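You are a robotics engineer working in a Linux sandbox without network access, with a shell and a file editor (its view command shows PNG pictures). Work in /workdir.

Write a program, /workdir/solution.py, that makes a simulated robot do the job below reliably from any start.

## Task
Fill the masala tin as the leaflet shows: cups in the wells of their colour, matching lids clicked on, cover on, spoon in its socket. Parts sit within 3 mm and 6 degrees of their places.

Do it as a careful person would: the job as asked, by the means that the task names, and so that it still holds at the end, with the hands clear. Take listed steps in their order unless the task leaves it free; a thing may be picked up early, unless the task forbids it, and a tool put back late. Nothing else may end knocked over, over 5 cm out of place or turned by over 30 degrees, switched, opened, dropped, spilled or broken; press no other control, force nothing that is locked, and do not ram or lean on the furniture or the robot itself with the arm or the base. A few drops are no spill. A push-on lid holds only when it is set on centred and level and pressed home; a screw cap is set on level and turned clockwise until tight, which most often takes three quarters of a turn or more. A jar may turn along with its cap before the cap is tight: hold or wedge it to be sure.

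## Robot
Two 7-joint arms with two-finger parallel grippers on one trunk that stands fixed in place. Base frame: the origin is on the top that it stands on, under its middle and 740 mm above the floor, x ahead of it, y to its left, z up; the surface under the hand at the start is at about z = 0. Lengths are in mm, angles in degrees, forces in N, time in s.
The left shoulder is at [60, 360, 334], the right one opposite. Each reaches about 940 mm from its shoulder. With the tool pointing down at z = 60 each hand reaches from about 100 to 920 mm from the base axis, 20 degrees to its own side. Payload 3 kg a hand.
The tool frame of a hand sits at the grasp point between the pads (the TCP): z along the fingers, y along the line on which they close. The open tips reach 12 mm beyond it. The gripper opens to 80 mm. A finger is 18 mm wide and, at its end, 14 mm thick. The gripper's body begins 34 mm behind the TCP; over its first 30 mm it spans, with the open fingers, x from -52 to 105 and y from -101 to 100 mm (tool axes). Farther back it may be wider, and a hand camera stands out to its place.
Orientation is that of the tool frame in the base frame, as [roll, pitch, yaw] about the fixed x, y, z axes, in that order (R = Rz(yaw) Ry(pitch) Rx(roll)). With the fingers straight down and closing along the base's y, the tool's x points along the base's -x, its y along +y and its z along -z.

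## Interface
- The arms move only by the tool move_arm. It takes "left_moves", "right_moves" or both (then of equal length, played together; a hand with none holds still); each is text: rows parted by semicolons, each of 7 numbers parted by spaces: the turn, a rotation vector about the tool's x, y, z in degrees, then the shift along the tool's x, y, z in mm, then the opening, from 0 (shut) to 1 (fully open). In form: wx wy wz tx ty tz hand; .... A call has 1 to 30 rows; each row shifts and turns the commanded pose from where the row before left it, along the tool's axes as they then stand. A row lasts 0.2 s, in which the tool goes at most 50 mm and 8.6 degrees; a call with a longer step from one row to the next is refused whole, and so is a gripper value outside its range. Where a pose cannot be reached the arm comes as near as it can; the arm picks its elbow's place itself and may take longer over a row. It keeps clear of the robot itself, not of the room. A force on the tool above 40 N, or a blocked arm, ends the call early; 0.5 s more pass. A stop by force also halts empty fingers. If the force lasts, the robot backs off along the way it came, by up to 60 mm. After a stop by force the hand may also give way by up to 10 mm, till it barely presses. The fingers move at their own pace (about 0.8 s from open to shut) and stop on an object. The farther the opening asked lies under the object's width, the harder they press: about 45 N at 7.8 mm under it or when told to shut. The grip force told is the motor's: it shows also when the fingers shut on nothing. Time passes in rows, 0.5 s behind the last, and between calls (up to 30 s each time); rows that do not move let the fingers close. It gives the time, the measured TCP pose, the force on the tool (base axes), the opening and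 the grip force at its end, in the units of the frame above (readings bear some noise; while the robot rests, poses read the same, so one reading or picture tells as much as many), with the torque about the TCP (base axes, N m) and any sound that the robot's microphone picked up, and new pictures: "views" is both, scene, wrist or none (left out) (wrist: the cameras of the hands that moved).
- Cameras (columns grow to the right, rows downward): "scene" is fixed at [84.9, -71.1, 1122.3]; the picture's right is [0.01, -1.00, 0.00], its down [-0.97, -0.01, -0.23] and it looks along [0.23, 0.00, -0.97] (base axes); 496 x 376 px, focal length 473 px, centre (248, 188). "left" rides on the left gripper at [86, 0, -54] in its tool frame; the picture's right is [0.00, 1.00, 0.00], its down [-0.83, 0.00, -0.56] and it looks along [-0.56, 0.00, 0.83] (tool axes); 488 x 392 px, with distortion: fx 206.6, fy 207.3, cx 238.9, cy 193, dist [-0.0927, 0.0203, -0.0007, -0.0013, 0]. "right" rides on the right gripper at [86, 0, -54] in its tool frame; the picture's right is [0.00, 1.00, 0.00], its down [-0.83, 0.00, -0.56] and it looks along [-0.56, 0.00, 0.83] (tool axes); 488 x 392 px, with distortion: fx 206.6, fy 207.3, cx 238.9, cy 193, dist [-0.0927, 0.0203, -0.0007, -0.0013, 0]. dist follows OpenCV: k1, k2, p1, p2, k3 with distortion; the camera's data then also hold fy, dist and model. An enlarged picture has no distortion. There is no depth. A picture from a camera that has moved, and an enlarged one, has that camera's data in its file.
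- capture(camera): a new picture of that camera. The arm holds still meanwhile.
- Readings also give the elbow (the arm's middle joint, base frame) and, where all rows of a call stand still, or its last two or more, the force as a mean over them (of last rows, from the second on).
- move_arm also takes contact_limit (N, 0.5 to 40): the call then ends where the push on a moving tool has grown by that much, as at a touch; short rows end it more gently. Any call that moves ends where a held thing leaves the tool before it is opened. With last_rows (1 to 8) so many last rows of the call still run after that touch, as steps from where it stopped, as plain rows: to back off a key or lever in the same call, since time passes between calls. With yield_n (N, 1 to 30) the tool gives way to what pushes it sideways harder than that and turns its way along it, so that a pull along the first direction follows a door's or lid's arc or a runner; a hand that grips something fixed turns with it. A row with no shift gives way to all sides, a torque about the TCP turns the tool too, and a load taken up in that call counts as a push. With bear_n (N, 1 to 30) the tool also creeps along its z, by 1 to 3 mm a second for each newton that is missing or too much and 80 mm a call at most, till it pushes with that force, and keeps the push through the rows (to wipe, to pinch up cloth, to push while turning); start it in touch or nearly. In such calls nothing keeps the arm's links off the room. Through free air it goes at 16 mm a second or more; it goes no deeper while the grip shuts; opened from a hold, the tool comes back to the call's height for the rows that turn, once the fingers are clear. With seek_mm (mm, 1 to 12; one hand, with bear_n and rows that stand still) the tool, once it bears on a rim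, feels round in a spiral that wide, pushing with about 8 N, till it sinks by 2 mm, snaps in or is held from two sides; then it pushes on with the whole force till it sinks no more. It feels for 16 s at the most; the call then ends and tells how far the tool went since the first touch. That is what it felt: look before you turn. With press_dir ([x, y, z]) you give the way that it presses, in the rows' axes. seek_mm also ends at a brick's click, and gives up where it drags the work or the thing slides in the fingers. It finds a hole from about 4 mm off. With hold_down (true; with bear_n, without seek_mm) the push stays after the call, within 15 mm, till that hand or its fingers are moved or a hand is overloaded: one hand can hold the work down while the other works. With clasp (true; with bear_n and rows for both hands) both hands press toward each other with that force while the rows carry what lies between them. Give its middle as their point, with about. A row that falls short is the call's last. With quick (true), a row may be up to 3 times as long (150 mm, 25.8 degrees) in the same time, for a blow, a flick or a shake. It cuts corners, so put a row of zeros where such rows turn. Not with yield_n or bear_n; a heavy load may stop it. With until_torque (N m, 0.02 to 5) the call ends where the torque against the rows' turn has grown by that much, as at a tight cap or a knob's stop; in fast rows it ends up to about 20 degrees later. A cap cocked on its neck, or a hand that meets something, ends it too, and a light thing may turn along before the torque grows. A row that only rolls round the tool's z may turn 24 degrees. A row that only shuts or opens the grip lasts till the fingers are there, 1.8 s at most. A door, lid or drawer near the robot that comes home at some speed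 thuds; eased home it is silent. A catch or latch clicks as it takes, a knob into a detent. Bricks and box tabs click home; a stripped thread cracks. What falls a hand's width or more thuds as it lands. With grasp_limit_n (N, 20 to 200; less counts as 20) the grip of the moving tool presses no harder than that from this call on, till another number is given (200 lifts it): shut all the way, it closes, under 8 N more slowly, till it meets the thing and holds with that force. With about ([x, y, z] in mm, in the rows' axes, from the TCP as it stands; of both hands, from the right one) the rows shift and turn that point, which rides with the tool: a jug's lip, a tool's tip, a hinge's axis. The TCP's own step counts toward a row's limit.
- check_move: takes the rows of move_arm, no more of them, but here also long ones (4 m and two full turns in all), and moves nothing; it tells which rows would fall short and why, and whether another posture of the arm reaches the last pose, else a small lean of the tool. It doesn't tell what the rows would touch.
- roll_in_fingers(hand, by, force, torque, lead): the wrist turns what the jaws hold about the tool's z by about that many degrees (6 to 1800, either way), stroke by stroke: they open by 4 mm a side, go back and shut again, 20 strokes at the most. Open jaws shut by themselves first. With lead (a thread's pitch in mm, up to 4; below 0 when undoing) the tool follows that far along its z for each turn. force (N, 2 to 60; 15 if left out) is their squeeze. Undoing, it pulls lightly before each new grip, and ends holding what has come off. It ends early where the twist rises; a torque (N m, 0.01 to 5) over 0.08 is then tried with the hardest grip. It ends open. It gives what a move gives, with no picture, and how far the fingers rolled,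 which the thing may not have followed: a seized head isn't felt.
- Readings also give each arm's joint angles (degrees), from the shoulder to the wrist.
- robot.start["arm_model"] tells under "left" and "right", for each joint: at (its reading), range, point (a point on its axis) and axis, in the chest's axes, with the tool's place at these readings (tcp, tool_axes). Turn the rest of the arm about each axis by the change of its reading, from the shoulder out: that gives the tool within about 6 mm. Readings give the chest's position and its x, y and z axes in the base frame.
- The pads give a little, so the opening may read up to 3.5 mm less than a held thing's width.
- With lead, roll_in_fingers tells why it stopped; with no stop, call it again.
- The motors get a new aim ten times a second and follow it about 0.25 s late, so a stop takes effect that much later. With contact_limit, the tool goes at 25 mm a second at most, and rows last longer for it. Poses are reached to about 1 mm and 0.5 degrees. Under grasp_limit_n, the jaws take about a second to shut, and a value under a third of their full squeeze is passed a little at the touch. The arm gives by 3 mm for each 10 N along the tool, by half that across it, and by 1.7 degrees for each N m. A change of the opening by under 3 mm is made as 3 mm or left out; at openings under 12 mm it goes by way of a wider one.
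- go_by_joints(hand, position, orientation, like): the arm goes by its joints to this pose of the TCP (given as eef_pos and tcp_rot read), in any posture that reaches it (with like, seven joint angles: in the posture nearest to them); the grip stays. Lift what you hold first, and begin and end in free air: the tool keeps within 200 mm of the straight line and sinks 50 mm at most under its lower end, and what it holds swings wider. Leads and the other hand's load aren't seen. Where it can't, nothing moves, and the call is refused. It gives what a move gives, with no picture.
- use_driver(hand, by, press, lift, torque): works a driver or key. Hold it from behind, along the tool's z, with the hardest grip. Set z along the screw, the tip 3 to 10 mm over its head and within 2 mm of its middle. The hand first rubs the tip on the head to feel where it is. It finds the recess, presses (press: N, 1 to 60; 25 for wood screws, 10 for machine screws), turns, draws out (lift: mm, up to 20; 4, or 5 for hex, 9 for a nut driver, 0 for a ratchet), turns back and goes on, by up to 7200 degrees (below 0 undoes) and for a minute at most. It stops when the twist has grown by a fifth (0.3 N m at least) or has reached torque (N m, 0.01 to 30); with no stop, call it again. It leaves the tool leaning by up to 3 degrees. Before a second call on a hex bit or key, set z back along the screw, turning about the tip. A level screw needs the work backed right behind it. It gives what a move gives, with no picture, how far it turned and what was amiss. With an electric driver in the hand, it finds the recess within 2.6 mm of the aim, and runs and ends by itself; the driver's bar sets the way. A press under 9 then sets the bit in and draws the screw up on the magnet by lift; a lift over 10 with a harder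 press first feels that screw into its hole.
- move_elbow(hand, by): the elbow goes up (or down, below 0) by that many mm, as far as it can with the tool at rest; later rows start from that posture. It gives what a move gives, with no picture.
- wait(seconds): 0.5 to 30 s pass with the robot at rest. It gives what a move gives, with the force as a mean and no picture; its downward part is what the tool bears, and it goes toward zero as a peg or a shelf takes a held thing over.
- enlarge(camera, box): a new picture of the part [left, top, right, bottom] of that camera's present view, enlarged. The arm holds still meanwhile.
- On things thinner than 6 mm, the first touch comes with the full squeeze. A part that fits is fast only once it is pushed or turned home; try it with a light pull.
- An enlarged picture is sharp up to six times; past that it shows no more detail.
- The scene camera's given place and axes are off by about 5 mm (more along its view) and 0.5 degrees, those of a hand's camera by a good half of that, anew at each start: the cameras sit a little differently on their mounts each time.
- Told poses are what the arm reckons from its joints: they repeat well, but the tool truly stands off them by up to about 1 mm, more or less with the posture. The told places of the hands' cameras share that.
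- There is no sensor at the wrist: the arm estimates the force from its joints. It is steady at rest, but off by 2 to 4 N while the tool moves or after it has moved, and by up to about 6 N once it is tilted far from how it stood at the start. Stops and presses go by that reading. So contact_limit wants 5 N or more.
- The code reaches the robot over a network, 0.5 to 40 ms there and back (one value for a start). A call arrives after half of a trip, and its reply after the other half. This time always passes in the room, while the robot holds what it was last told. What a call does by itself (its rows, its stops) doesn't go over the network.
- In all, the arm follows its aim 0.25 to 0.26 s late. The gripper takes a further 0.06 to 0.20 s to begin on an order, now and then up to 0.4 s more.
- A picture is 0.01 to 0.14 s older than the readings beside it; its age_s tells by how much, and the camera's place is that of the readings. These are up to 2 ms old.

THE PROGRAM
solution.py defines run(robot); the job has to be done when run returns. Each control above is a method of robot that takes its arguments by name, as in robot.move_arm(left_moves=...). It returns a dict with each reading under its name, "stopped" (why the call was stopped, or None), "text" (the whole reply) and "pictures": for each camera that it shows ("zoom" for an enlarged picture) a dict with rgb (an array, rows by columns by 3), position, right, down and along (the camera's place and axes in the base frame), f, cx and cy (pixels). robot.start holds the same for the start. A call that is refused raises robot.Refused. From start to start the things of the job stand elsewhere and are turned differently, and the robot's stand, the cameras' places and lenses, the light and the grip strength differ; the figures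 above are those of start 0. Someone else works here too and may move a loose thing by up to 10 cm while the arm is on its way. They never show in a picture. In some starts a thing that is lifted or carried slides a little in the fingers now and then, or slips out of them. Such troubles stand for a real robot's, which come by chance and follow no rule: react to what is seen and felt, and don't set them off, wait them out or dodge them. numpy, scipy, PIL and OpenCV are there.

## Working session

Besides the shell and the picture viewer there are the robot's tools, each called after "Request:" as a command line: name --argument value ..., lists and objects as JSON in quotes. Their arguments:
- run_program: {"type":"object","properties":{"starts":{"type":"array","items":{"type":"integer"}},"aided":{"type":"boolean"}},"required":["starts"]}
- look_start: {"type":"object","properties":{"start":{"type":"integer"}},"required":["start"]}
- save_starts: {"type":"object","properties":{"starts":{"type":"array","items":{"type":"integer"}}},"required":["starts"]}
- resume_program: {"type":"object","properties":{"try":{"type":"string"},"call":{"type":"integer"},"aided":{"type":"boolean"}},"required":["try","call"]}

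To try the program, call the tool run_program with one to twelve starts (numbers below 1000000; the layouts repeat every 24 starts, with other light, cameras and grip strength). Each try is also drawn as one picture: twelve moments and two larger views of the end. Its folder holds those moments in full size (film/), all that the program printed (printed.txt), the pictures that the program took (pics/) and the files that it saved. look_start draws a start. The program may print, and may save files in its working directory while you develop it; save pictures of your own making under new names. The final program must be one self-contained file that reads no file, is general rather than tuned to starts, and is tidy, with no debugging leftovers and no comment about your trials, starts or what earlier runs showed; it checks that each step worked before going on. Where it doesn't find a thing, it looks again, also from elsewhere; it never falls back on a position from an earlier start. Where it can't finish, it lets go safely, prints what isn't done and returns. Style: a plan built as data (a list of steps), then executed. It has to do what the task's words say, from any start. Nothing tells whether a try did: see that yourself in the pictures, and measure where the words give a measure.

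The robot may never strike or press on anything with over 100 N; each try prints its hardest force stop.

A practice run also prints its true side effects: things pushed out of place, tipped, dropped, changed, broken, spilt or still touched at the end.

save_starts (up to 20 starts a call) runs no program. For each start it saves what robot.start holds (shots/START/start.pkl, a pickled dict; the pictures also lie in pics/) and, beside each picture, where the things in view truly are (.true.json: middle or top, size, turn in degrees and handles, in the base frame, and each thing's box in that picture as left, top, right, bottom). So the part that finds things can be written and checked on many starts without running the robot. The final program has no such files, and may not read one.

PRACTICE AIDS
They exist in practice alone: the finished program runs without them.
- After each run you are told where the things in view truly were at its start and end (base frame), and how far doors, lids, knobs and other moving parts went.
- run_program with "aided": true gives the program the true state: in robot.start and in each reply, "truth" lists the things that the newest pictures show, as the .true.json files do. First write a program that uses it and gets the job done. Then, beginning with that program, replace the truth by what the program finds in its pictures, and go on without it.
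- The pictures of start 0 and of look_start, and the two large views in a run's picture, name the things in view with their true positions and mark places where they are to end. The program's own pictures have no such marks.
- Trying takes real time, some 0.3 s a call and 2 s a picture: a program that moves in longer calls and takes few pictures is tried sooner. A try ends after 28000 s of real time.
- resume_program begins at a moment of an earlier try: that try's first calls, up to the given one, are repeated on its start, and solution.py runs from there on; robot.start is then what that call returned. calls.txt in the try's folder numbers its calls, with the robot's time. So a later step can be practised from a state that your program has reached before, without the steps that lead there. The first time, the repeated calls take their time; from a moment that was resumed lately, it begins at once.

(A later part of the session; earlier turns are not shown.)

Request:
run_program --starts '[193,201,198,203]' --aided true

```text
start 193: the program ran to its end; ended at 897 s after 626 calls; force stops 0; side effects: none; picture: runs/040_start193/film.png
truly, at the start (base frame, mm): masala tin base middle [304.0, 63.0, 18.0], turned -90.0 degrees; masala cup middle [48.0, 190.0, 21.0], turned 140.0 degrees; turmeric cup middle [241.0, 424.0, 21.0], turned 65.0 degrees; chilli cup middle [233.0, 539.0, 21.0], turned -100.0 degrees; fennel cup middle [262.0, 249.0, 21.0], turned -133.0 degrees; mustard cup middle [509.0, 172.0, 21.0], turned 92.0 degrees; cumin cup middle [500.0, 258.0, 21.0], turned -143.0 degrees; coriander cup middle [409.0, 357.0, 21.0], turned -103.0 degrees; masala tin cover middle [404.0, -199.0, 43.0], turned -92.0 degrees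; spice spoon middle [491.0, 57.0, 6.0], turned -161.0 degrees; masala lid middle [99.0, -145.0, 12.0], turned -23.0 degrees; turmeric lid middle [313.0, 334.0, 12.0], turned -114.0 degrees; chilli lid middle [104.0, 37.0, 12.0], turned -43.0 degrees; mustard lid middle [342.0, 530.0, 12.0], turned -58.0 degrees; cumin lid middle [237.0, -292.0, 12.0], turned 38.0 degrees; leaflet middle [664.0, 62.0, 133.0], turned -91.0 degrees
truly, at the end (base frame, mm): masala tin base middle [304.0, 63.0, 18.0], turned -90.0 degrees; masala cup middle [305.0, 78.0, 25.0], turned -129.0 degrees; turmeric cup middle [373.0, 78.0, 25.0], turned 20.0 degrees; chilli cup middle [339.0, 19.0, 25.0], turned -115.0 degrees; fennel cup middle [270.0, 18.0, 25.0], turned 167.0 degrees; mustard cup middle [236.0, 78.0, 25.0], turned 136.0 degrees; cumin cup middle [270.0, 138.0, 25.0], turned -127.0 degrees; coriander cup middle [339.0, 137.0, 25.0], turned -163.0 degrees; masala tin cover middle [304.0, 79.0, 59.0], turned -92.0 degrees; spice spoon middle [303.0, -54.0, 57.0], turned -90.0 degrees; masala lid middle [305.0, 78.0, 52.0], turned -23.0 degrees; turmeric lid middle [373.0, 78.0, 52.0], turned -114.0 degrees; chilli lid middle [339.0, 19.0, 52.0], turned -28.0 degrees; fennel lid middle [270.0, 18.0, 52.0], turned -170.0 degrees; mustard lid middle [236.0, 78.0, 52.0], turned -59.0 degrees; cumin lid middle [270.0, 138.0, 52.0], turned 54.0 degrees
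cumin lid onto its cup: no room to take the cumin lid that way
The masala tin is filled and closed.

start 201: the program ran to its end; ended at 909 s after 586 calls; force stops 1, the hardest at 44 N; side effects: none; picture: runs/040_start201/film.png
truly, at the start (base frame, mm): masala tin base middle [355.0, -235.0, 18.0], turned -90.0 degrees; masala cup middle [518.0, 1.0, 21.0], turned -86.0 degrees; turmeric cup middle [165.0, -161.0, 21.0], turned -84.0 degrees; chilli cup middle [439.0, 146.0, 21.0], turned 135.0 degrees; fennel cup middle [409.0, -28.0, 21.0], turned -62.0 degrees; mustard cup middle [105.0, 216.0, 21.0], turned -101.0 degrees; cumin cup middle [603.0, 149.0, 21.0], turned 177.0 degrees; coriander cup middle [299.0, 246.0, 21.0], turned -87.0 degrees; masala tin cover middle [478.0, -559.0, 43.0], turned 169.0 degrees; spice spoon middle [510.0, -247.0, 6.0], turned -163.0 degrees; masala lid middle [242.0, -529.0, 12.0], turned 97.0 degrees; turmeric lid middle [482.0, 235.0, 12.0], turned -117.0 degrees; chilli lid middle [260.0, 119.0, 12.0], turned 136.0 degrees; fennel lid middle [229.0, -421.0, 12.0], turned -73.0 degrees; mustard lid middle [286.0, -16.0, 12.0], turned -31.0 degrees; cumin lid middle [87.0, -171.0, 12.0], turned -113.0 degrees
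truly, at the end (base frame, mm): masala tin base middle [355.0, -235.0, 18.0], turned -90.0 degrees; masala cup middle [355.0, -222.0, 25.0], turned -86.0 degrees; turmeric cup middle [425.0, -221.0, 25.0], turned -130.0 degrees; chilli cup middle [389.0, -280.0, 25.0], turned 164.0 degrees; fennel cup middle [321.0, -281.0, 25.0], turned -77.0 degrees; mustard cup middle [287.0, -222.0, 25.0], turned -25.0 degrees; cumin cup middle [321.0, -162.0, 25.0], turned -167.0 degrees; coriander cup middle [389.0, -162.0, 25.0], turned -147.0 degrees; masala tin cover middle [356.0, -221.0, 59.0], turned 169.0 degrees; spice spoon middle [356.0, -354.0, 57.0], turned -90.0 degrees; masala lid middle [355.0, -222.0, 52.0], turned 157.0 degrees; turmeric lid middle [425.0, -221.0, 52.0], turned -118.0 degrees; chilli lid middle [389.0, -280.0, 52.0], turned 136.0 degrees; fennel lid middle [321.0, -281.0, 52.0], turned -60.0 degrees; mustard lid middle [287.0, -222.0, 52.0], turned -31.0 degrees; cumin lid middle [321.0, -162.0, 52.0], turned -98.0 degrees
mustard cup into its well: the mustard cup slipped
coriander lid onto its cup: the coriander lid slipped
cover onto the tin: the cover isn't where it was
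The masala tin is filled and closed.

start 198: the program ran to its end; ended at 740 s after 519 calls; force stops 0; side effects: none; picture: runs/040_start198/film.png
truly, at the start (base frame, mm): masala tin base middle [363.0, -78.0, 18.0], turned -87.0 degrees; masala cup middle [160.0, 102.0, 21.0], turned 137.0 degrees; turmeric cup middle [413.0, 309.0, 21.0], turned 88.0 degrees; chilli cup middle [481.0, 156.0, 21.0], turned 11.0 degrees; fennel cup middle [173.0, -63.0, 21.0], turned 33.0 degrees; mustard cup middle [600.0, 175.0, 21.0], turned -115.0 degrees; cumin cup middle [396.0, 125.0, 21.0], turned -8.0 degrees; coriander cup middle [374.0, 234.0, 21.0], turned -85.0 degrees; masala tin cover middle [443.0, -353.0, 43.0], turned -96.0 degrees; spice spoon middle [540.0, -138.0, 6.0], turned 180.0 degrees; masala lid middle [200.0, -284.0, 12.0], turned -37.0 degrees; turmeric lid middle [344.0, 387.0, 12.0], turned 9.0 degrees; chilli lid middle [168.0, 244.0, 12.0], turned -89.0 degrees; fennel lid middle [205.0, -407.0, 12.0], turned -51.0 degrees; mustard lid middle [541.0, 52.0, 12.0], turned 91.0 degrees; cumin lid middle [148.0, -151.0, 12.0], turned 91.0 degrees
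truly, at the end (base frame, mm): masala tin base middle [363.0, -78.0, 18.0], turned -87.0 degrees; masala cup middle [363.0, -65.0, 25.0], turned 139.0 degrees; turmeric cup middle [432.0, -59.0, 25.0], turned 167.0 degrees; chilli cup middle [401.0, -122.0, 25.0], turned 14.0 degrees; fennel cup middle [331.0, -126.0, 25.0], turned 35.0 degrees; mustard cup middle [294.0, -67.0, 25.0], turned -52.0 degrees; cumin cup middle [326.0, -7.0, 25.0], turned 26.0 degrees; coriander cup middle [393.0, -3.0, 25.0], turned -111.0 degrees; masala tin cover middle [363.0, -64.0, 59.0], turned -93.0 degrees; spice spoon middle [370.0, -196.0, 57.0], turned -87.0 degrees; masala lid middle [363.0, -65.0, 52.0], turned -33.0 degrees; turmeric lid middle [432.0, -59.0, 52.0], turned 11.0 degrees; chilli lid middle [401.0, -122.0, 52.0], turned -101.0 degrees; fennel lid middle [331.0, -126.0, 52.0], turned -64.0 degrees; mustard lid middle [294.0, -67.0, 52.0], turned 94.0 degrees; cumin lid middle [326.0, -7.0, 52.0], turned 94.0 degrees
The masala tin is filled and closed.

start 203: the program ran to its end; ended at 919 s after 577 calls; force stops 0; side effects: none; picture: runs/040_start203/film.png
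truly, at the start (base frame, mm): masala tin base middle [350.0, 95.0, 18.0], turned -90.0 degrees; masala cup middle [278.0, 292.0, 21.0], turned 15.0 degrees; turmeric cup middle [177.0, -3.0, 21.0], turned 161.0 degrees; fennel cup middle [359.0, 365.0, 21.0], turned 57.0 degrees; mustard cup middle [501.0, 361.0, 21.0], turned 157.0 degrees; cumin cup middle [443.0, 449.0, 21.0], turned 60.0 degrees; coriander cup middle [394.0, 270.0, 21.0], turned -168.0 degrees; masala tin cover middle [492.0, -282.0, 43.0], turned 76.0 degrees; spice spoon middle [506.0, 133.0, 6.0], turned -164.0 degrees; masala lid middle [555.0, -1.0, 12.0], turned 134.0 degrees; turmeric lid middle [541.0, 471.0, 12.0], turned -113.0 degrees; chilli lid middle [419.0, 576.0, 12.0], turned -79.0 degrees; fennel lid middle [270.0, -177.0, 12.0], turned -172.0 degrees; mustard lid middle [568.0, 276.0, 12.0], turned -72.0 degrees; cumin lid middle [142.0, -101.0, 12.0], turned 67.0 degrees; coriander lid middle [243.0, 458.0, 12.0], turned 155.0 degrees
truly, at the end (base frame, mm): masala tin base middle [349.0, 95.0, 18.0], turned -90.0 degrees; masala cup middle [350.0, 111.0, 25.0], turned 15.0 degrees; turmeric cup middle [417.0, 110.0, 25.0], turned -123.0 degrees; chilli cup middle [383.0, 51.0, 25.0], turned -108.0 degrees; fennel cup middle [315.0, 50.0, 25.0], turned 11.0 degrees; mustard cup middle [280.0, 111.0, 25.0], turned -158.0 degrees; cumin cup middle [315.0, 170.0, 25.0], turned 90.0 degrees; coriander cup middle [383.0, 169.0, 25.0], turned 148.0 degrees; masala tin cover middle [351.0, 110.0, 59.0], turned 75.0 degrees; spice spoon middle [350.0, -22.0, 57.0], turned -90.0 degrees; masala lid middle [350.0, 111.0, 52.0], turned 134.0 degrees; turmeric lid middle [417.0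, 110.0, 52.0], turned -113.0 degrees; chilli lid middle [383.0, 51.0, 52.0], turned -79.0 degrees; fennel lid middle [315.0, 50.0, 52.0], turned -172.0 degrees; mustard lid middle [280.0, 111.0, 52.0], turned -72.0 degrees; cumin lid middle [315.0, 170.0, 52.0], turned 68.0 degrees
chilli cup into its well: the chilli cup slipped
chilli cup into its well: not where it was: chilli cup
chilli cup into its well: the chilli cup wasn't between the fingers
chilli cup into its well: the chilli cup slipped
The masala tin is filled and closed.
```

```bash
cd /workdir && ls && ls dev src && wc -l src/*.py && cat dev/mk.sh && cat dev/flip.py && cat dev/drop.py
```

```text
dev
pics
runs
shots
solution.py
src
start0
v
dev:
aid.py
aims.pkl
c1.py
c2.py
c3.py
c4.py
c5.py
c6.py
c7.py
d1.py
d2.py
d3.py
d4.py
d5.py
d6.py
d7.py
d8.py
dbg.py
drop.py
drop2.py
ds.py
e.py
e1.py
e2.py
e3.py
e4.py
e40.py
e41.py
e42.py
e5.py
e6.py
e7.py
e8.py
ed.py
endpics.py
f0.py
f1.py
f2.py
f3.py
fall.pkl
fall_lids.pkl
flip.py
g1.pkl
g1.py
g2.py
g3.py
k1.py
k2.py
k3.py
k4.py
k5.py
k6.py
k7.py
k8.py
lay.py
lg.sh
m2.py
m3.py
mk.sh
mont.py
mp.py
mpics.py
p1.py
p2.py
p3.py
p4.py
p5.py
p6.py
p7.py
p8.py
p9.py
peck.py
py
q1.py
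q10.py
q2.py
q3.py
q4.py
q5.py
q6.py
q7.py
q8.py
q9.py
roll.py
s1.py
s10.py
s2.py
s3.py
s4.py
s5.py
s6.py
s7.py
s8.py
s9.py
solution_035.py
solution_038.py
t1.py
t2.py
t3.py
t4.py
unused.py
vb.py
vb2.py
vlib.py
x1.py
x2.py
x3.py
xlib.py

src:
00_head.py
10_kin.py
20_bench.py
30_arm.py
40_plan.py
50_view.py
55_chart.py
60_eyes.py
70_job.py
   111 src/00_head.py
   226 src/10_kin.py
   197 src/20_bench.py
   162 src/30_arm.py
   289 src/40_plan.py
   314 src/50_view.py
   106 src/55_chart.py
   252 src/60_eyes.py
   411 src/70_job.py
  2068 total
#!/bin/bash
cd /workdir; cat src/[0-9]*.py "$@" > solution.py; python3 -m pyflakes solution.py 2>/dev/null | head; python3 -c "import solution"; rm -rf __pycache__


# ==== practice only: lay each lid upside down, often next to another thing
DONE=set(); RNG=[]
_bring=Job.bring_home
def bring_home(self,thing):
    if thing.kind=='lid' and thing.name not in DONE:
        DONE.add(thing.name)
        if not RNG: RNG.append(np.random.default_rng(int(abs(self.arms[0].robot.start['left_eef_pos'][0]*1000+self.arms[0].robot.start['pictures']['scene']['position'][0]*977))))
        r=RNG[0]; b=self.bench; self.find_lost()
        for _ in range(6):
            loose=[t for t in b.known(thing) if not t.home]; o=loose[r.integers(len(loose))]
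            xy=o.place[:2]+(KINDS[o.kind].columns[0][2]+r.uniform(32,60))*unit(r.uniform(0,360))
            C=b.columns(thing)
            if (length(C[:,:2]-xy)-C[:,3]).min()<30 or xy[0]<170: continue
            P=turned(np.r_[xy,0,0,0],ALL_ROUND[::2]); goals=np.vstack([P+(0,0,42,0,s*104) for s in(-1,1)])
            holds=[h for h in holds_on(thing) if h.lean>=45]+[replace(h,lean=-h.lean,offset=h.offset*(-1,1,1)) for h in holds_on(thing) if h.lean>=45]
            tr=self.planner.transfer(thing,holds,goals)
            if tr:
                arm=tr.arm; way=self.take(thing,tr); arm.slide(*way); self.let_go(arm)
                thing.place=np.r_[thing.place[:2],0,0,0]; thing.lost=True; log('## FLIP',thing.name,xy,'by',o.name); raise Trouble('flipped')
    return _bring(self,thing)
Job.bring_home=bring_home

# ==== practice only: let things fall on purpose
DONE=set(); RNG=[]; P_DROP={'cup':.6,'lid':.6,'cover':.7,'spoon':0}
_slide=Arm.slide
def slide(self,*way,**k):
    t=self.held
    if t is not None and len(way)==2 and not k and t.name not in DONE and length(way[-1][:2]-JOB[0].bench.tin.place[:2])<140:
        if not RNG: RNG.append(np.random.default_rng(int(abs(self.robot.start['left_eef_pos'][0]*1000+self.robot.start['pictures']['scene']['position'][0]*977))))
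        rng=RNG[0]; DONE.add(t.name)
        if rng.random()<P_DROP[t.kind]:
            rows,poses=self.rows(way,ROW_SHIFT,ROW_TURN)
            d=length(poses[:,:2]-poses[-1,:2]); i=int(np.abs(d-rng.uniform(15,200)).argmin())
            rows=rows[:i+1]+[' '.join(r.split()[:6]+[f'{(self.width+14)/80:.3f}']) for r in (rows[i+1:]+['0 0 0 0 0 0 0']*2)[:2]]
            for f in range(0,len(rows),30): self.call('move_arm',**{f'{self.side}_moves':';'.join(rows[f:f+30])})
            self.take_stock(); self.opening=1; self.fingers(0); log('## DROP',t.name,poses[i],'d',d[i]); self.check_grip()
    return _slide(self,*way,**k)
Arm.slide=slide
```

```bash
cd /workdir && cat src/00_head.py src/20_bench.py src/30_arm.py
```

```text
"""Fill the masala tin as its leaflet shows: cups, lids, cover, spoon.

The job is the list PLAN at the end of this file.  Each step finds its part with
the hand cameras, plans a clear way for one arm, moves the part and then checks
the result; a step that failed is tried again from what the cameras show then.

Lengths are in mm, angles in degrees.  A pose is (x, y, z, heading, pitch): the
heading is the way the hand's camera looks, and a positive pitch leans the hand
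away from its camera's side, so that the camera rises.
"""
from contextlib import contextmanager, suppress
from copy import copy, deepcopy
from dataclasses import dataclass, replace
from itertools import product

import cv2
import numpy as np
from scipy.ndimage import maximum_filter
from scipy.optimize import linear_sum_assignment
from scipy.spatial.transform import Rotation

# ------------------------------------------------------------------ the parts

CUP_RADIUS, CUP_LIP, CUP_HEIGHT = 24.5, 23.2, 42.0
LID_RADIUS, LID_PLUG, LID_TOP, LID_KNOB, LID_HEIGHT, PLUG_RADIUS = 25.2, 6.0, 10.0, 7.0, 24.0, 20.5
LID_SEAT = 40.0                      # underside of a lid that is home on a cup in the tin
TIN_RADIUS, TIN_LEDGE = 114.0, 16.0
RIM_RADIUS, RIM_BORE, RIM_TOP = 108.0, 105.0, 30.0
WELL_RING, WELL_RADIUS, WELL_TOP, WELL_FLOOR, LABEL_RADIUS = 69.0, 25.5, 14.0, 4.0, 23.2
SOCKET_ARM, SOCKET_RADIUS, SOCKET_BORE, SOCKET_TOP, SOCKET_FLOOR = 132.0, 10.5, 6.75, 36.0, 4.0
COVER_RADIUS, COVER_WINDOW, COVER_TOP, COVER_KNOB, COVER_HEIGHT = 112.5, 96.4, 60.0, 15.0, 86.0
HANDLE_END, BOWL_MIDDLE, BOWL_END = -40.0, 50.0, 65.0           # along the spoon, from the middle of its handle
HANDLE_RADIUS, BOWL_LENGTH, BOWL_WIDTH, BOWL_RIM, BOWL_HOLLOW = 6.0, 31.4, 23.0, 3.3, (28.3, 21.3)
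TAPER = (HANDLE_END, 2.0, 35.0), (HANDLE_RADIUS, HANDLE_RADIUS, 4.3)
LEAFLET_LEAN, LEAFLET_HEIGHT = 0.58, 270.0      # it recedes by LEAN for each mm of height
LEAFLET_WIDTH = 420.0
TABLE_BESIDE, WALL_BESIDE, WALL_BEHIND = 560.0, 920.0, 270.0      # safe room from the middle of the leaflet's foot

# Tones (see View) of each spice's paint seen from above, of that paint on a cup's wall, and of the spice itself.
PAINTS = {
    "masala": ((0.42, 0.66, 0.86), (0.09, 0.27, 0.44), (0.10, -0.24, -0.69)),          # white
    "fennel": ((-0.45, 0.23, 0.02), (-0.85, -0.30, -0.62), (-0.11, 0.14, -0.09)),      # green
    "chilli": ((0.30, -0.45, -0.30), (-0.21, -0.90, -0.92), (0.05, -0.69, -0.74)),     # red
    "turmeric": ((0.52, 0.63, -0.17), (0.04, 0.06, -0.88), (0.40, 0.36, -0.90)),       # yellow
    "coriander": ((-0.45, 0.05, 0.75), (-0.94, -0.54, 0.07), (-0.04, 0.02, -0.16)),    # blue
    "cumin": ((-0.66, -0.45, -0.25), (-0.97, -0.92, -0.82), (-0.41, -0.35, -0.45)),    # black
    "mustard": ((-0.13, -0.18, 0.59), (-0.56, -0.71, -0.01), (-0.79, -0.78, -0.65)),   # purple
}
WOOD = (0.15, 0.08, -0.03)

SIDES = ("left", "right")
FINGERTIPS = 12.0                    # how far they reach beyond the TCP
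FULL_OPENING, LOOSE = 80.0, 9.0      # the fingers let go by opening LOOSE wider than a thing


class Trouble(Exception):
    """A step went otherwise than planned; it may be tried again."""


class Refusal(Trouble):
    """The robot refused a call, and nothing moved."""


def unit(angle):
    """Level unit vector(s) at this bearing."""
    angle = np.radians(angle)
    return np.stack([np.cos(angle), np.sin(angle)], -1)


def bearing(vector):
    return np.degrees(np.arctan2(vector[..., 1], vector[..., 0]))


def wrap(angle):
    return (np.asarray(angle) + 180.0) % 360.0 - 180.0


def length(vector):
    return np.linalg.norm(vector, axis=-1)


def at_height(xy, z):
    xy = np.asarray(xy, float)
    return np.concatenate([xy, np.broadcast_to(z, xy.shape[:-1])[..., None]], -1)


def ring(radius, z, count):
    """Points round a level circle about the origin."""
    return at_height(radius * unit(np.arange(count) * 360.0 / count), z)


WELLS = np.vstack([(0, 0), WELL_RING * unit(np.arange(30, 360, 60))])      # in the tin's axes, with its socket along x


def raised(pose, height):
    return pose + np.multiply.outer(height, [0, 0, 1, 0, 0])


def tool_axes(pose):
    """Rotation matrices (the tool's axes as columns) of poses."""
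    heading, pitch = np.radians(pose[..., 3]), np.radians(pose[..., 4])
    ch, sh, cp, sp = np.cos(heading), np.sin(heading), np.cos(pitch), np.sin(pitch)
    return np.stack([np.stack([-ch * cp, -sh * cp, sp], -1),
                     np.stack([-sh, ch, 0 * ch], -1),
                     np.stack([-ch * sp, -sh * sp, -cp], -1)], -1)


def pose_of(position, axes):
    return np.r_[position, bearing(axes[:2, 1]) - 90, np.degrees(np.arctan2(axes[2, 0], -axes[2, 2]))]


# ------------------------------------------------------------ what lies where

LYING = 60.0                         # a cup or lid that leans more has fallen over


@dataclass
class Hold:
    """How a hand has a thing."""
    offset: tuple                    # the TCP in the thing's axes
    width: float                     # what the fingers read on it
    opening: float                   # the opening that goes round it
    turn: float = 0.0                # the hand's heading and pitch against the thing's
    lean: float = 0.0
    anyhow: bool = False             # it is taken as if it stood upright, and may turn in the fingers

    def fits(self, width, play):
        return abs(width - self.width) < play + 11 * self.anyhow

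    def between(self, place, pose):
        """This hold as it is with the thing at the place and the hand at the pose."""
        turn, lean = pose[3:] - place[3:]
        return replace(self, offset=(pose[:3] - place[:3]) @ thing_axes(place), turn=turn, lean=lean)

    def facing(self, thing, headings):
        """The places that the thing counts as having when taken at these headings; of a slant, the part along each is kept."""
        kind, places = KINDS[thing.kind], turned(thing.place, headings)
        places[:, 4] *= 0 if self.anyhow else unit(places[:, 3] - thing.place[3])[:, 0]
        places[:, :3] += (thing_axes(thing.place) - thing_axes(places)) @ ((0, 0, kind.waist) if self.anyhow else kind.hold.offset)
        return places

    def hand(self, places):
        """The hand's poses that bring the thing to these places."""
        return np.concatenate([places[..., :3] + thing_axes(places) @ self.offset,
                               places[..., 3:] + (self.turn, self.lean)], -1)

    def on(self, thing, headings):
        """The hand's poses that take the thing at these headings."""
        return self.hand(self.facing(thing, headings))

    def place(self, pose):
        """The thing's place with the hand at this pose."""
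        place = pose - (0, 0, 0, self.turn, self.lean)
        place[:3] -= thing_axes(place) @ self.offset
        return place

    def load(self, thing):
        """The thing's spheres in tool axes."""
        spheres = thing.spheres()
        spheres[:, :3] = (spheres[:, :3] - self.offset) @ tool_axes(np.array([0, 0, 0, self.turn, self.lean]))
        return spheres


@dataclass
class Kind:
    """How a kind of thing stands in the way, and how it is handled."""
    columns: tuple                   # upright tubes: distance along its heading, bore, radius, top
    hold: Hold = None                # the usual one
    heights: tuple = ()              # heights to carry it at, the lowest first
    entry: float = 0.0               # how far it sinks into its seat
    zoom: float = 2.0                # how much a close look at it is enlarged
    waist: float = 0.0               # where along its axis its bulk lies
    on_edge: tuple = (13, 30)        # left at this height and slant, it rocks onto its underside

    @property
    def top(self):
        return self.columns[0][3]


KINDS = {
    "tin": Kind(((0, RIM_BORE, TIN_RADIUS, RIM_TOP), (0, 0, RIM_BORE, WELL_TOP), (SOCKET_ARM, 0, SOCKET_RADIUS, SOCKET_TOP))),
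    "cup": Kind(((0, 0, CUP_RADIUS, CUP_HEIGHT),),
                Hold((0, 0, 32), 48.5, 59), heights=(66, 104), entry=10, zoom=3, waist=21),
    "lid": Kind(((0, 0, LID_RADIUS, LID_TOP), (0, 0, LID_KNOB, LID_HEIGHT)),
                Hold((0, 0, 24), 13.2, 36), heights=(76, 104), entry=7, zoom=3, waist=8, on_edge=(34, 66)),
    "cover": Kind(((0, 0, COVER_RADIUS, COVER_TOP), (0, 0, COVER_KNOB, COVER_HEIGHT)),
                  Hold((0, 0, 77), 28.8, 56), heights=(86, 110), entry=15, zoom=1.5, waist=58),
    "spoon": Kind(tuple((along, 0, 8, 6) for along in range(-35, 35, 13)) + ((BOWL_MIDDLE, 0, 16, 8),),
                  Hold((0, 0, 8), 11.5, 46), heights=(70, 100, 140), entry=32,
                  on_edge=(-22, 48)),        # pushed down that far, it turns flat in the fingers
}


def thing_axes(place):
    """A thing's place is given like a pose, with its z axis up at no pitch."""
    return tool_axes(place) * (-1, 1, -1)


@dataclass(eq=False)
class Thing:
    kind: str
    spice: str = ""
    place: np.ndarray = None         # middle of its underside (the spoon's: of its handle); None if not known
    home: bool = False               # it sits where it belongs, and moves with the tin
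    lost: bool = True                # it has to be looked for before its place can be trusted

    @property
    def name(self):
        return f"{self.spice} {self.kind}".strip()

    @property
    def overturned(self):
        return bool(self.spice) and abs(self.place[4]) > LYING

    @property
    def middle(self):
        return self.place[:3] + thing_axes(self.place) @ KINDS[self.kind].hold.offset

    def columns(self):
        axes = thing_axes(self.place)
        return [(*(self.place[:2] + axes[:2] @ (along, 0, top / 2)), bore, radius,
                 self.place[2] + axes[2] @ (along, 0, top) + radius * abs(axes[2, 0]))
                for along, bore, radius, top in KINDS[self.kind].columns]

    def tubes(self):
        """Its columns as far as they hide other things (x, y, bore, radius, bottom, top); the cover's top is glass."""
        return [(x, y, COVER_WINDOW if radius == COVER_RADIUS else bore, radius, self.place[2], top)
                for x, y, bore, radius, top in self.columns()]

    def spheres(self):
        """Spheres round its outline, in its own axes."""
        if self.kind == "spoon":
            return np.array([(along, 0, 0, radius) for along, _, radius, _ in KINDS["spoon"].columns], float)
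        _, _, radius, top = KINDS[self.kind].columns[0]
        centres = np.vstack([ring(radius - 6, z, 8 + int(radius / 4)) for z in {6, max(6, top - 6)}])
        return np.column_stack([centres, np.full(len(centres), 7.0)])


def turned(place, headings):
    """The place at each of these headings."""
    places = np.tile(np.asarray(place, float), (len(headings), 1))
    places[:, 3] = headings
    return places


class Bench:
    """All that is known of the table."""

    def __init__(self):
        things = [Thing(kind) for kind in ("tin", "cover", "spoon")]
        things += [Thing(kind, spice) for kind in ("cup", "lid") for spice in PAINTS]
        self.things = {thing.name: thing for thing in things}
        self.tin = self.things["tin"]
        self.wells = {}              # the middle of each spice's well, in the tin's axes
        self.leaflet = Leaflet(np.array([570.0, 0.0]), 90.0, 2000.0)    # until it is seen: all across the far side

    def known(self, *without):
        return [thing for thing in self.things.values() if thing.place is not None and thing not in without]

    def trusted(self, *without):
        return [thing for thing in self.known(*without) if not (self.tin if thing.home else thing).lost]

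    def lost(self):
        """The things to look for; the tin has to wait while the cover lies askew on it."""
        cover = self.things["cover"]
        hidden = not (cover.lost or cover.home) and cover.place[2] > 12 and length((cover.place - self.tin.place)[:2]) < 200
        return [thing for thing in self.things.values() if thing.lost and not (hidden and thing is self.tin)]

    def columns(self, *without):
        return np.array([column for thing in self.known(*without) for column in thing.columns()]).reshape(-1, 5)

    def tubes(self, *without):
        return [tube for thing in self.trusted(*without) for tube in thing.tubes()]

    def home(self, thing):
        """The place where the thing belongs."""
        centre, heading = self.tin.place[:2], self.tin.place[3]
        if thing.kind == "spoon":
            return np.r_[centre + SOCKET_ARM * unit(heading), SOCKET_FLOOR - HANDLE_END, heading, -90]
        if thing.spice:
            centre = centre + thing_axes(self.tin.place)[:2, :2] @ self.wells[thing.spice]
        return np.r_[centre, {"cup": WELL_FLOOR, "lid": LID_SEAT, "cover": TIN_LEDGE}[thing.kind], heading, 0]

    def without(self, thing):
        bench = copy(self)
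        bench.things = {name: other for name, other in self.things.items() if other is not thing}
        return bench

    def finished(self):
        """A bench on which only the spoon is still to be put away."""
        bench = Bench()
        bench.leaflet, bench.things["cover"].home = self.leaflet, True
        bench.put(bench.tin, self.tin.place)
        return bench

    def with_tin(self, place):
        bench = deepcopy(self)
        bench.put(bench.tin, place)
        return bench

    def put(self, thing, place):
        """Note a thing's place; what the tin holds goes with it."""
        thing.place, thing.lost = place, False
        for part in self.things.values():
            if part.home:
                part.place = self.home(part)


# -------------------------------------------------------------------- one arm

ROW_SHIFT, ROW_TURN, MOST_ROWS = 45.0, 7.5, 30


class Arm:
    """An arm's readings, the pose that it was last told, and its moves."""

    def __init__(self, robot, side):
        self.robot, self.side = robot, side
        self.chain = Chain(robot.start["arm_model"][side], np.array(robot.start["chest position"]))
        self.mount = np.zeros(3)     # how its camera truly sits against its told place
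        self.opening = FULL_OPENING
        self.held = self.hold = None
        self.snapped = False
        self.way_out = None          # while the hand is down among the things: where it goes back to
        self.pose = np.zeros(5)
        self.read(robot.start)
        self.take_stock()

    def read(self, reply):
        self.joints = np.array(reply[f"{self.side}_joint angles"])
        self.width = reply[f"{self.side}_gripper_width"]
        self.force = np.array(reply[f"{self.side}_contact_force"])
        self.axes = Rotation.from_euler("xyz", reply[f"{self.side}_tcp_rot"], degrees=True).as_matrix()
        self.measured = self.unwound(pose_of(reply[f"{self.side}_eef_pos"], self.axes))

    def take_stock(self):
        """After a stop the next rows begin where the arm stands."""
        self.pose, self.told_axes = self.measured.copy(), self.axes

    def call(self, control, **arguments):
        try:
            reply = getattr(self.robot, control)(**arguments)
        except self.robot.Refused as refusal:
            raise Refusal(f"the {self.side} arm refused: {refusal}") from refusal
        if f"{self.side}_eef_pos" in reply:
            self.read(reply)
        self.snapped |= "heard: snap" in reply["text"]
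        return reply

    def unwound(self, poses):
        """The poses with whole turns added, so that the first has about the hand's heading."""
        return poses + (0, 0, 0, 360 * np.round((self.pose[3] - np.atleast_2d(poses)[0, 3]) / 360), 0)

    def rows(self, way, shift, turn):
        """Rows from the told pose through the poses of the way, with the pose after each."""
        askew = Rotation.from_matrix(tool_axes(self.pose).T @ self.told_axes).as_rotvec(degrees=True)
        squaring = np.linspace(1, 0, int(length(askew) / turn + 0.9) + 1)
        poses = [self.pose] * len(squaring)
        for goal in way:
            change = goal - poses[-1]
            count = int(max(length(change[:3]) / shift, np.abs(change[3:]).sum() / turn)) + 1
            poses += list(poses[-1] + np.outer(np.arange(1, count + 1) / count, change))
        poses = np.array(poses)
        axes = tool_axes(poses)
        axes[:len(squaring)] = axes[0] @ Rotation.from_rotvec(np.outer(squaring, askew), degrees=True).as_matrix()
        turns = Rotation.from_matrix(np.swapaxes(axes[:-1], 1, 2) @ axes[1:]).as_rotvec(degrees=True)
        shifts = np.einsum("ni,nij->nj", np.diff(poses[:, :3], axis=0), axes[:-1])
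        rows = np.column_stack([turns, shifts, np.full(len(turns), self.opening / FULL_OPENING)])
        return [" ".join(f"{value:.3f}" for value in row) for row in rows], poses[1:]

    def in_reach(self, way):
        rows, _ = self.rows(way, 400, 60)
        return "every row is in reach" in self.call("check_move", **{f"{self.side}_moves": ";".join(rows)})["text"]

    def slide(self, *way, shift=ROW_SHIFT, touch=None):
        """Go straight through these poses. With touch (N) it ends at a contact, and tells whether it did."""
        rows, poses = self.rows(way, shift, ROW_TURN)
        options = {} if touch is None else {"contact_limit": touch}
        for first in range(0, len(rows), MOST_ROWS):
            start, self.pose = self.pose, poses[first:first + MOST_ROWS][-1]
            self.told_axes = tool_axes(self.pose)
            reply = self.call("move_arm", **{f"{self.side}_moves": ";".join(rows[first:first + MOST_ROWS])}, **options)
            short = "out of reach" in reply["text"] and length(self.measured - self.pose) > 4
            held_up = reply["stopped"] or (short and "out of reach")
            if "on the row's line" in reply["text"]:
                leg = self.pose - start
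                self.pose = start + leg * ((self.measured - start)[:3] @ leg[:3]) / (leg[:3] @ leg[:3])
            elif held_up:
                self.take_stock()
            self.check_grip()
            if reply["stopped"] and touch is not None:
                return True
            if held_up:
                raise Trouble(f"the {self.side} arm was held up: {held_up}")
        return False

    def withdraw(self):
        way_out, self.way_out = self.way_out, None
        if way_out is not None:
            self.slide(way_out, shift=20)

    def settle(self, pose):
        """Make up for how far the hand lags behind this pose, which it was told."""
        self.take_stock()
        self.slide(pose)

    def swing(self, goal):
        """Go to this posture by the joints, in as few calls as the robot takes; where it takes none, slide."""
        path = list(np.linspace(self.joints, goal, int(np.abs(goal - self.joints).max() / 12) + 2)[1:])
        while path:
            count = len(path)
            while count and not (self.chain.is_direct(self.joints, path[count - 1]) and self.go_by_joints(path[count - 1])):
                count = count * 2 // 3
            if not count:
                tool = self.chain.forward(path[0][None])[0]
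                self.slide(self.unwound(pose_of(tool[:3, 3], tool[:3, :3])))
            del path[:count or 1]

    def go_by_joints(self, joints):
        tool = self.chain.forward(joints[None])[0]
        try:
            reply = self.call("go_by_joints", hand=self.side, position=tool[:3, 3].tolist(), like=joints.tolist(),
                              orientation=Rotation.from_matrix(tool[:3, :3]).as_euler("xyz", degrees=True).tolist())
        except Refusal:
            return False
        self.take_stock()
        if reply["stopped"] or length(self.measured[:3] - tool[:3, 3]) > 6:
            raise Trouble(f"the {self.side} arm was held up: {reply['stopped'] or 'out of reach'}")
        return True

    def fingers(self, opening):
        if opening != self.opening:
            self.opening = opening
            self.call("move_arm", **{f"{self.side}_moves": f"0 0 0 0 0 0 {opening / FULL_OPENING:.3f}"})

    def grip(self, thing, place, hold):
        """Shut the fingers on the thing at this place; tells whether they met something of its width."""
        opening = self.opening
        self.fingers(0)
        if not hold.fits(self.width, 3):
            self.fingers(opening)
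            return False
        self.held, self.hold, self.way_out = thing, hold.between(place, self.measured), None
        self.hold.offset[1] = 0
        return True

    @property
    def slipped(self):
        return self.held is not None and not self.hold.fits(self.width, 5)

    def check_grip(self):
        if self.slipped:
            raise Trouble(f"the {self.held.name} slipped")

    def press(self, force, seek=None):
        """Push straight down, feeling round for the seat if seek (mm) is given, and ease off."""
        def bear(force, rows, **options):
            options[f"{self.side}_moves"] = ";".join([f"0 0 0 0 0 0 {self.opening / FULL_OPENING:.3f}"] * rows)
            self.call("move_arm", bear_n=force, press_dir=(-self.told_axes[2]).tolist(), **options)

        if seek:
            bear(force, 2, seek_mm=seek)
        else:
            bear(force, 10)
        if self.force[2] > 6:
            bear(2, 4)
        self.take_stock()
        self.check_grip()
```

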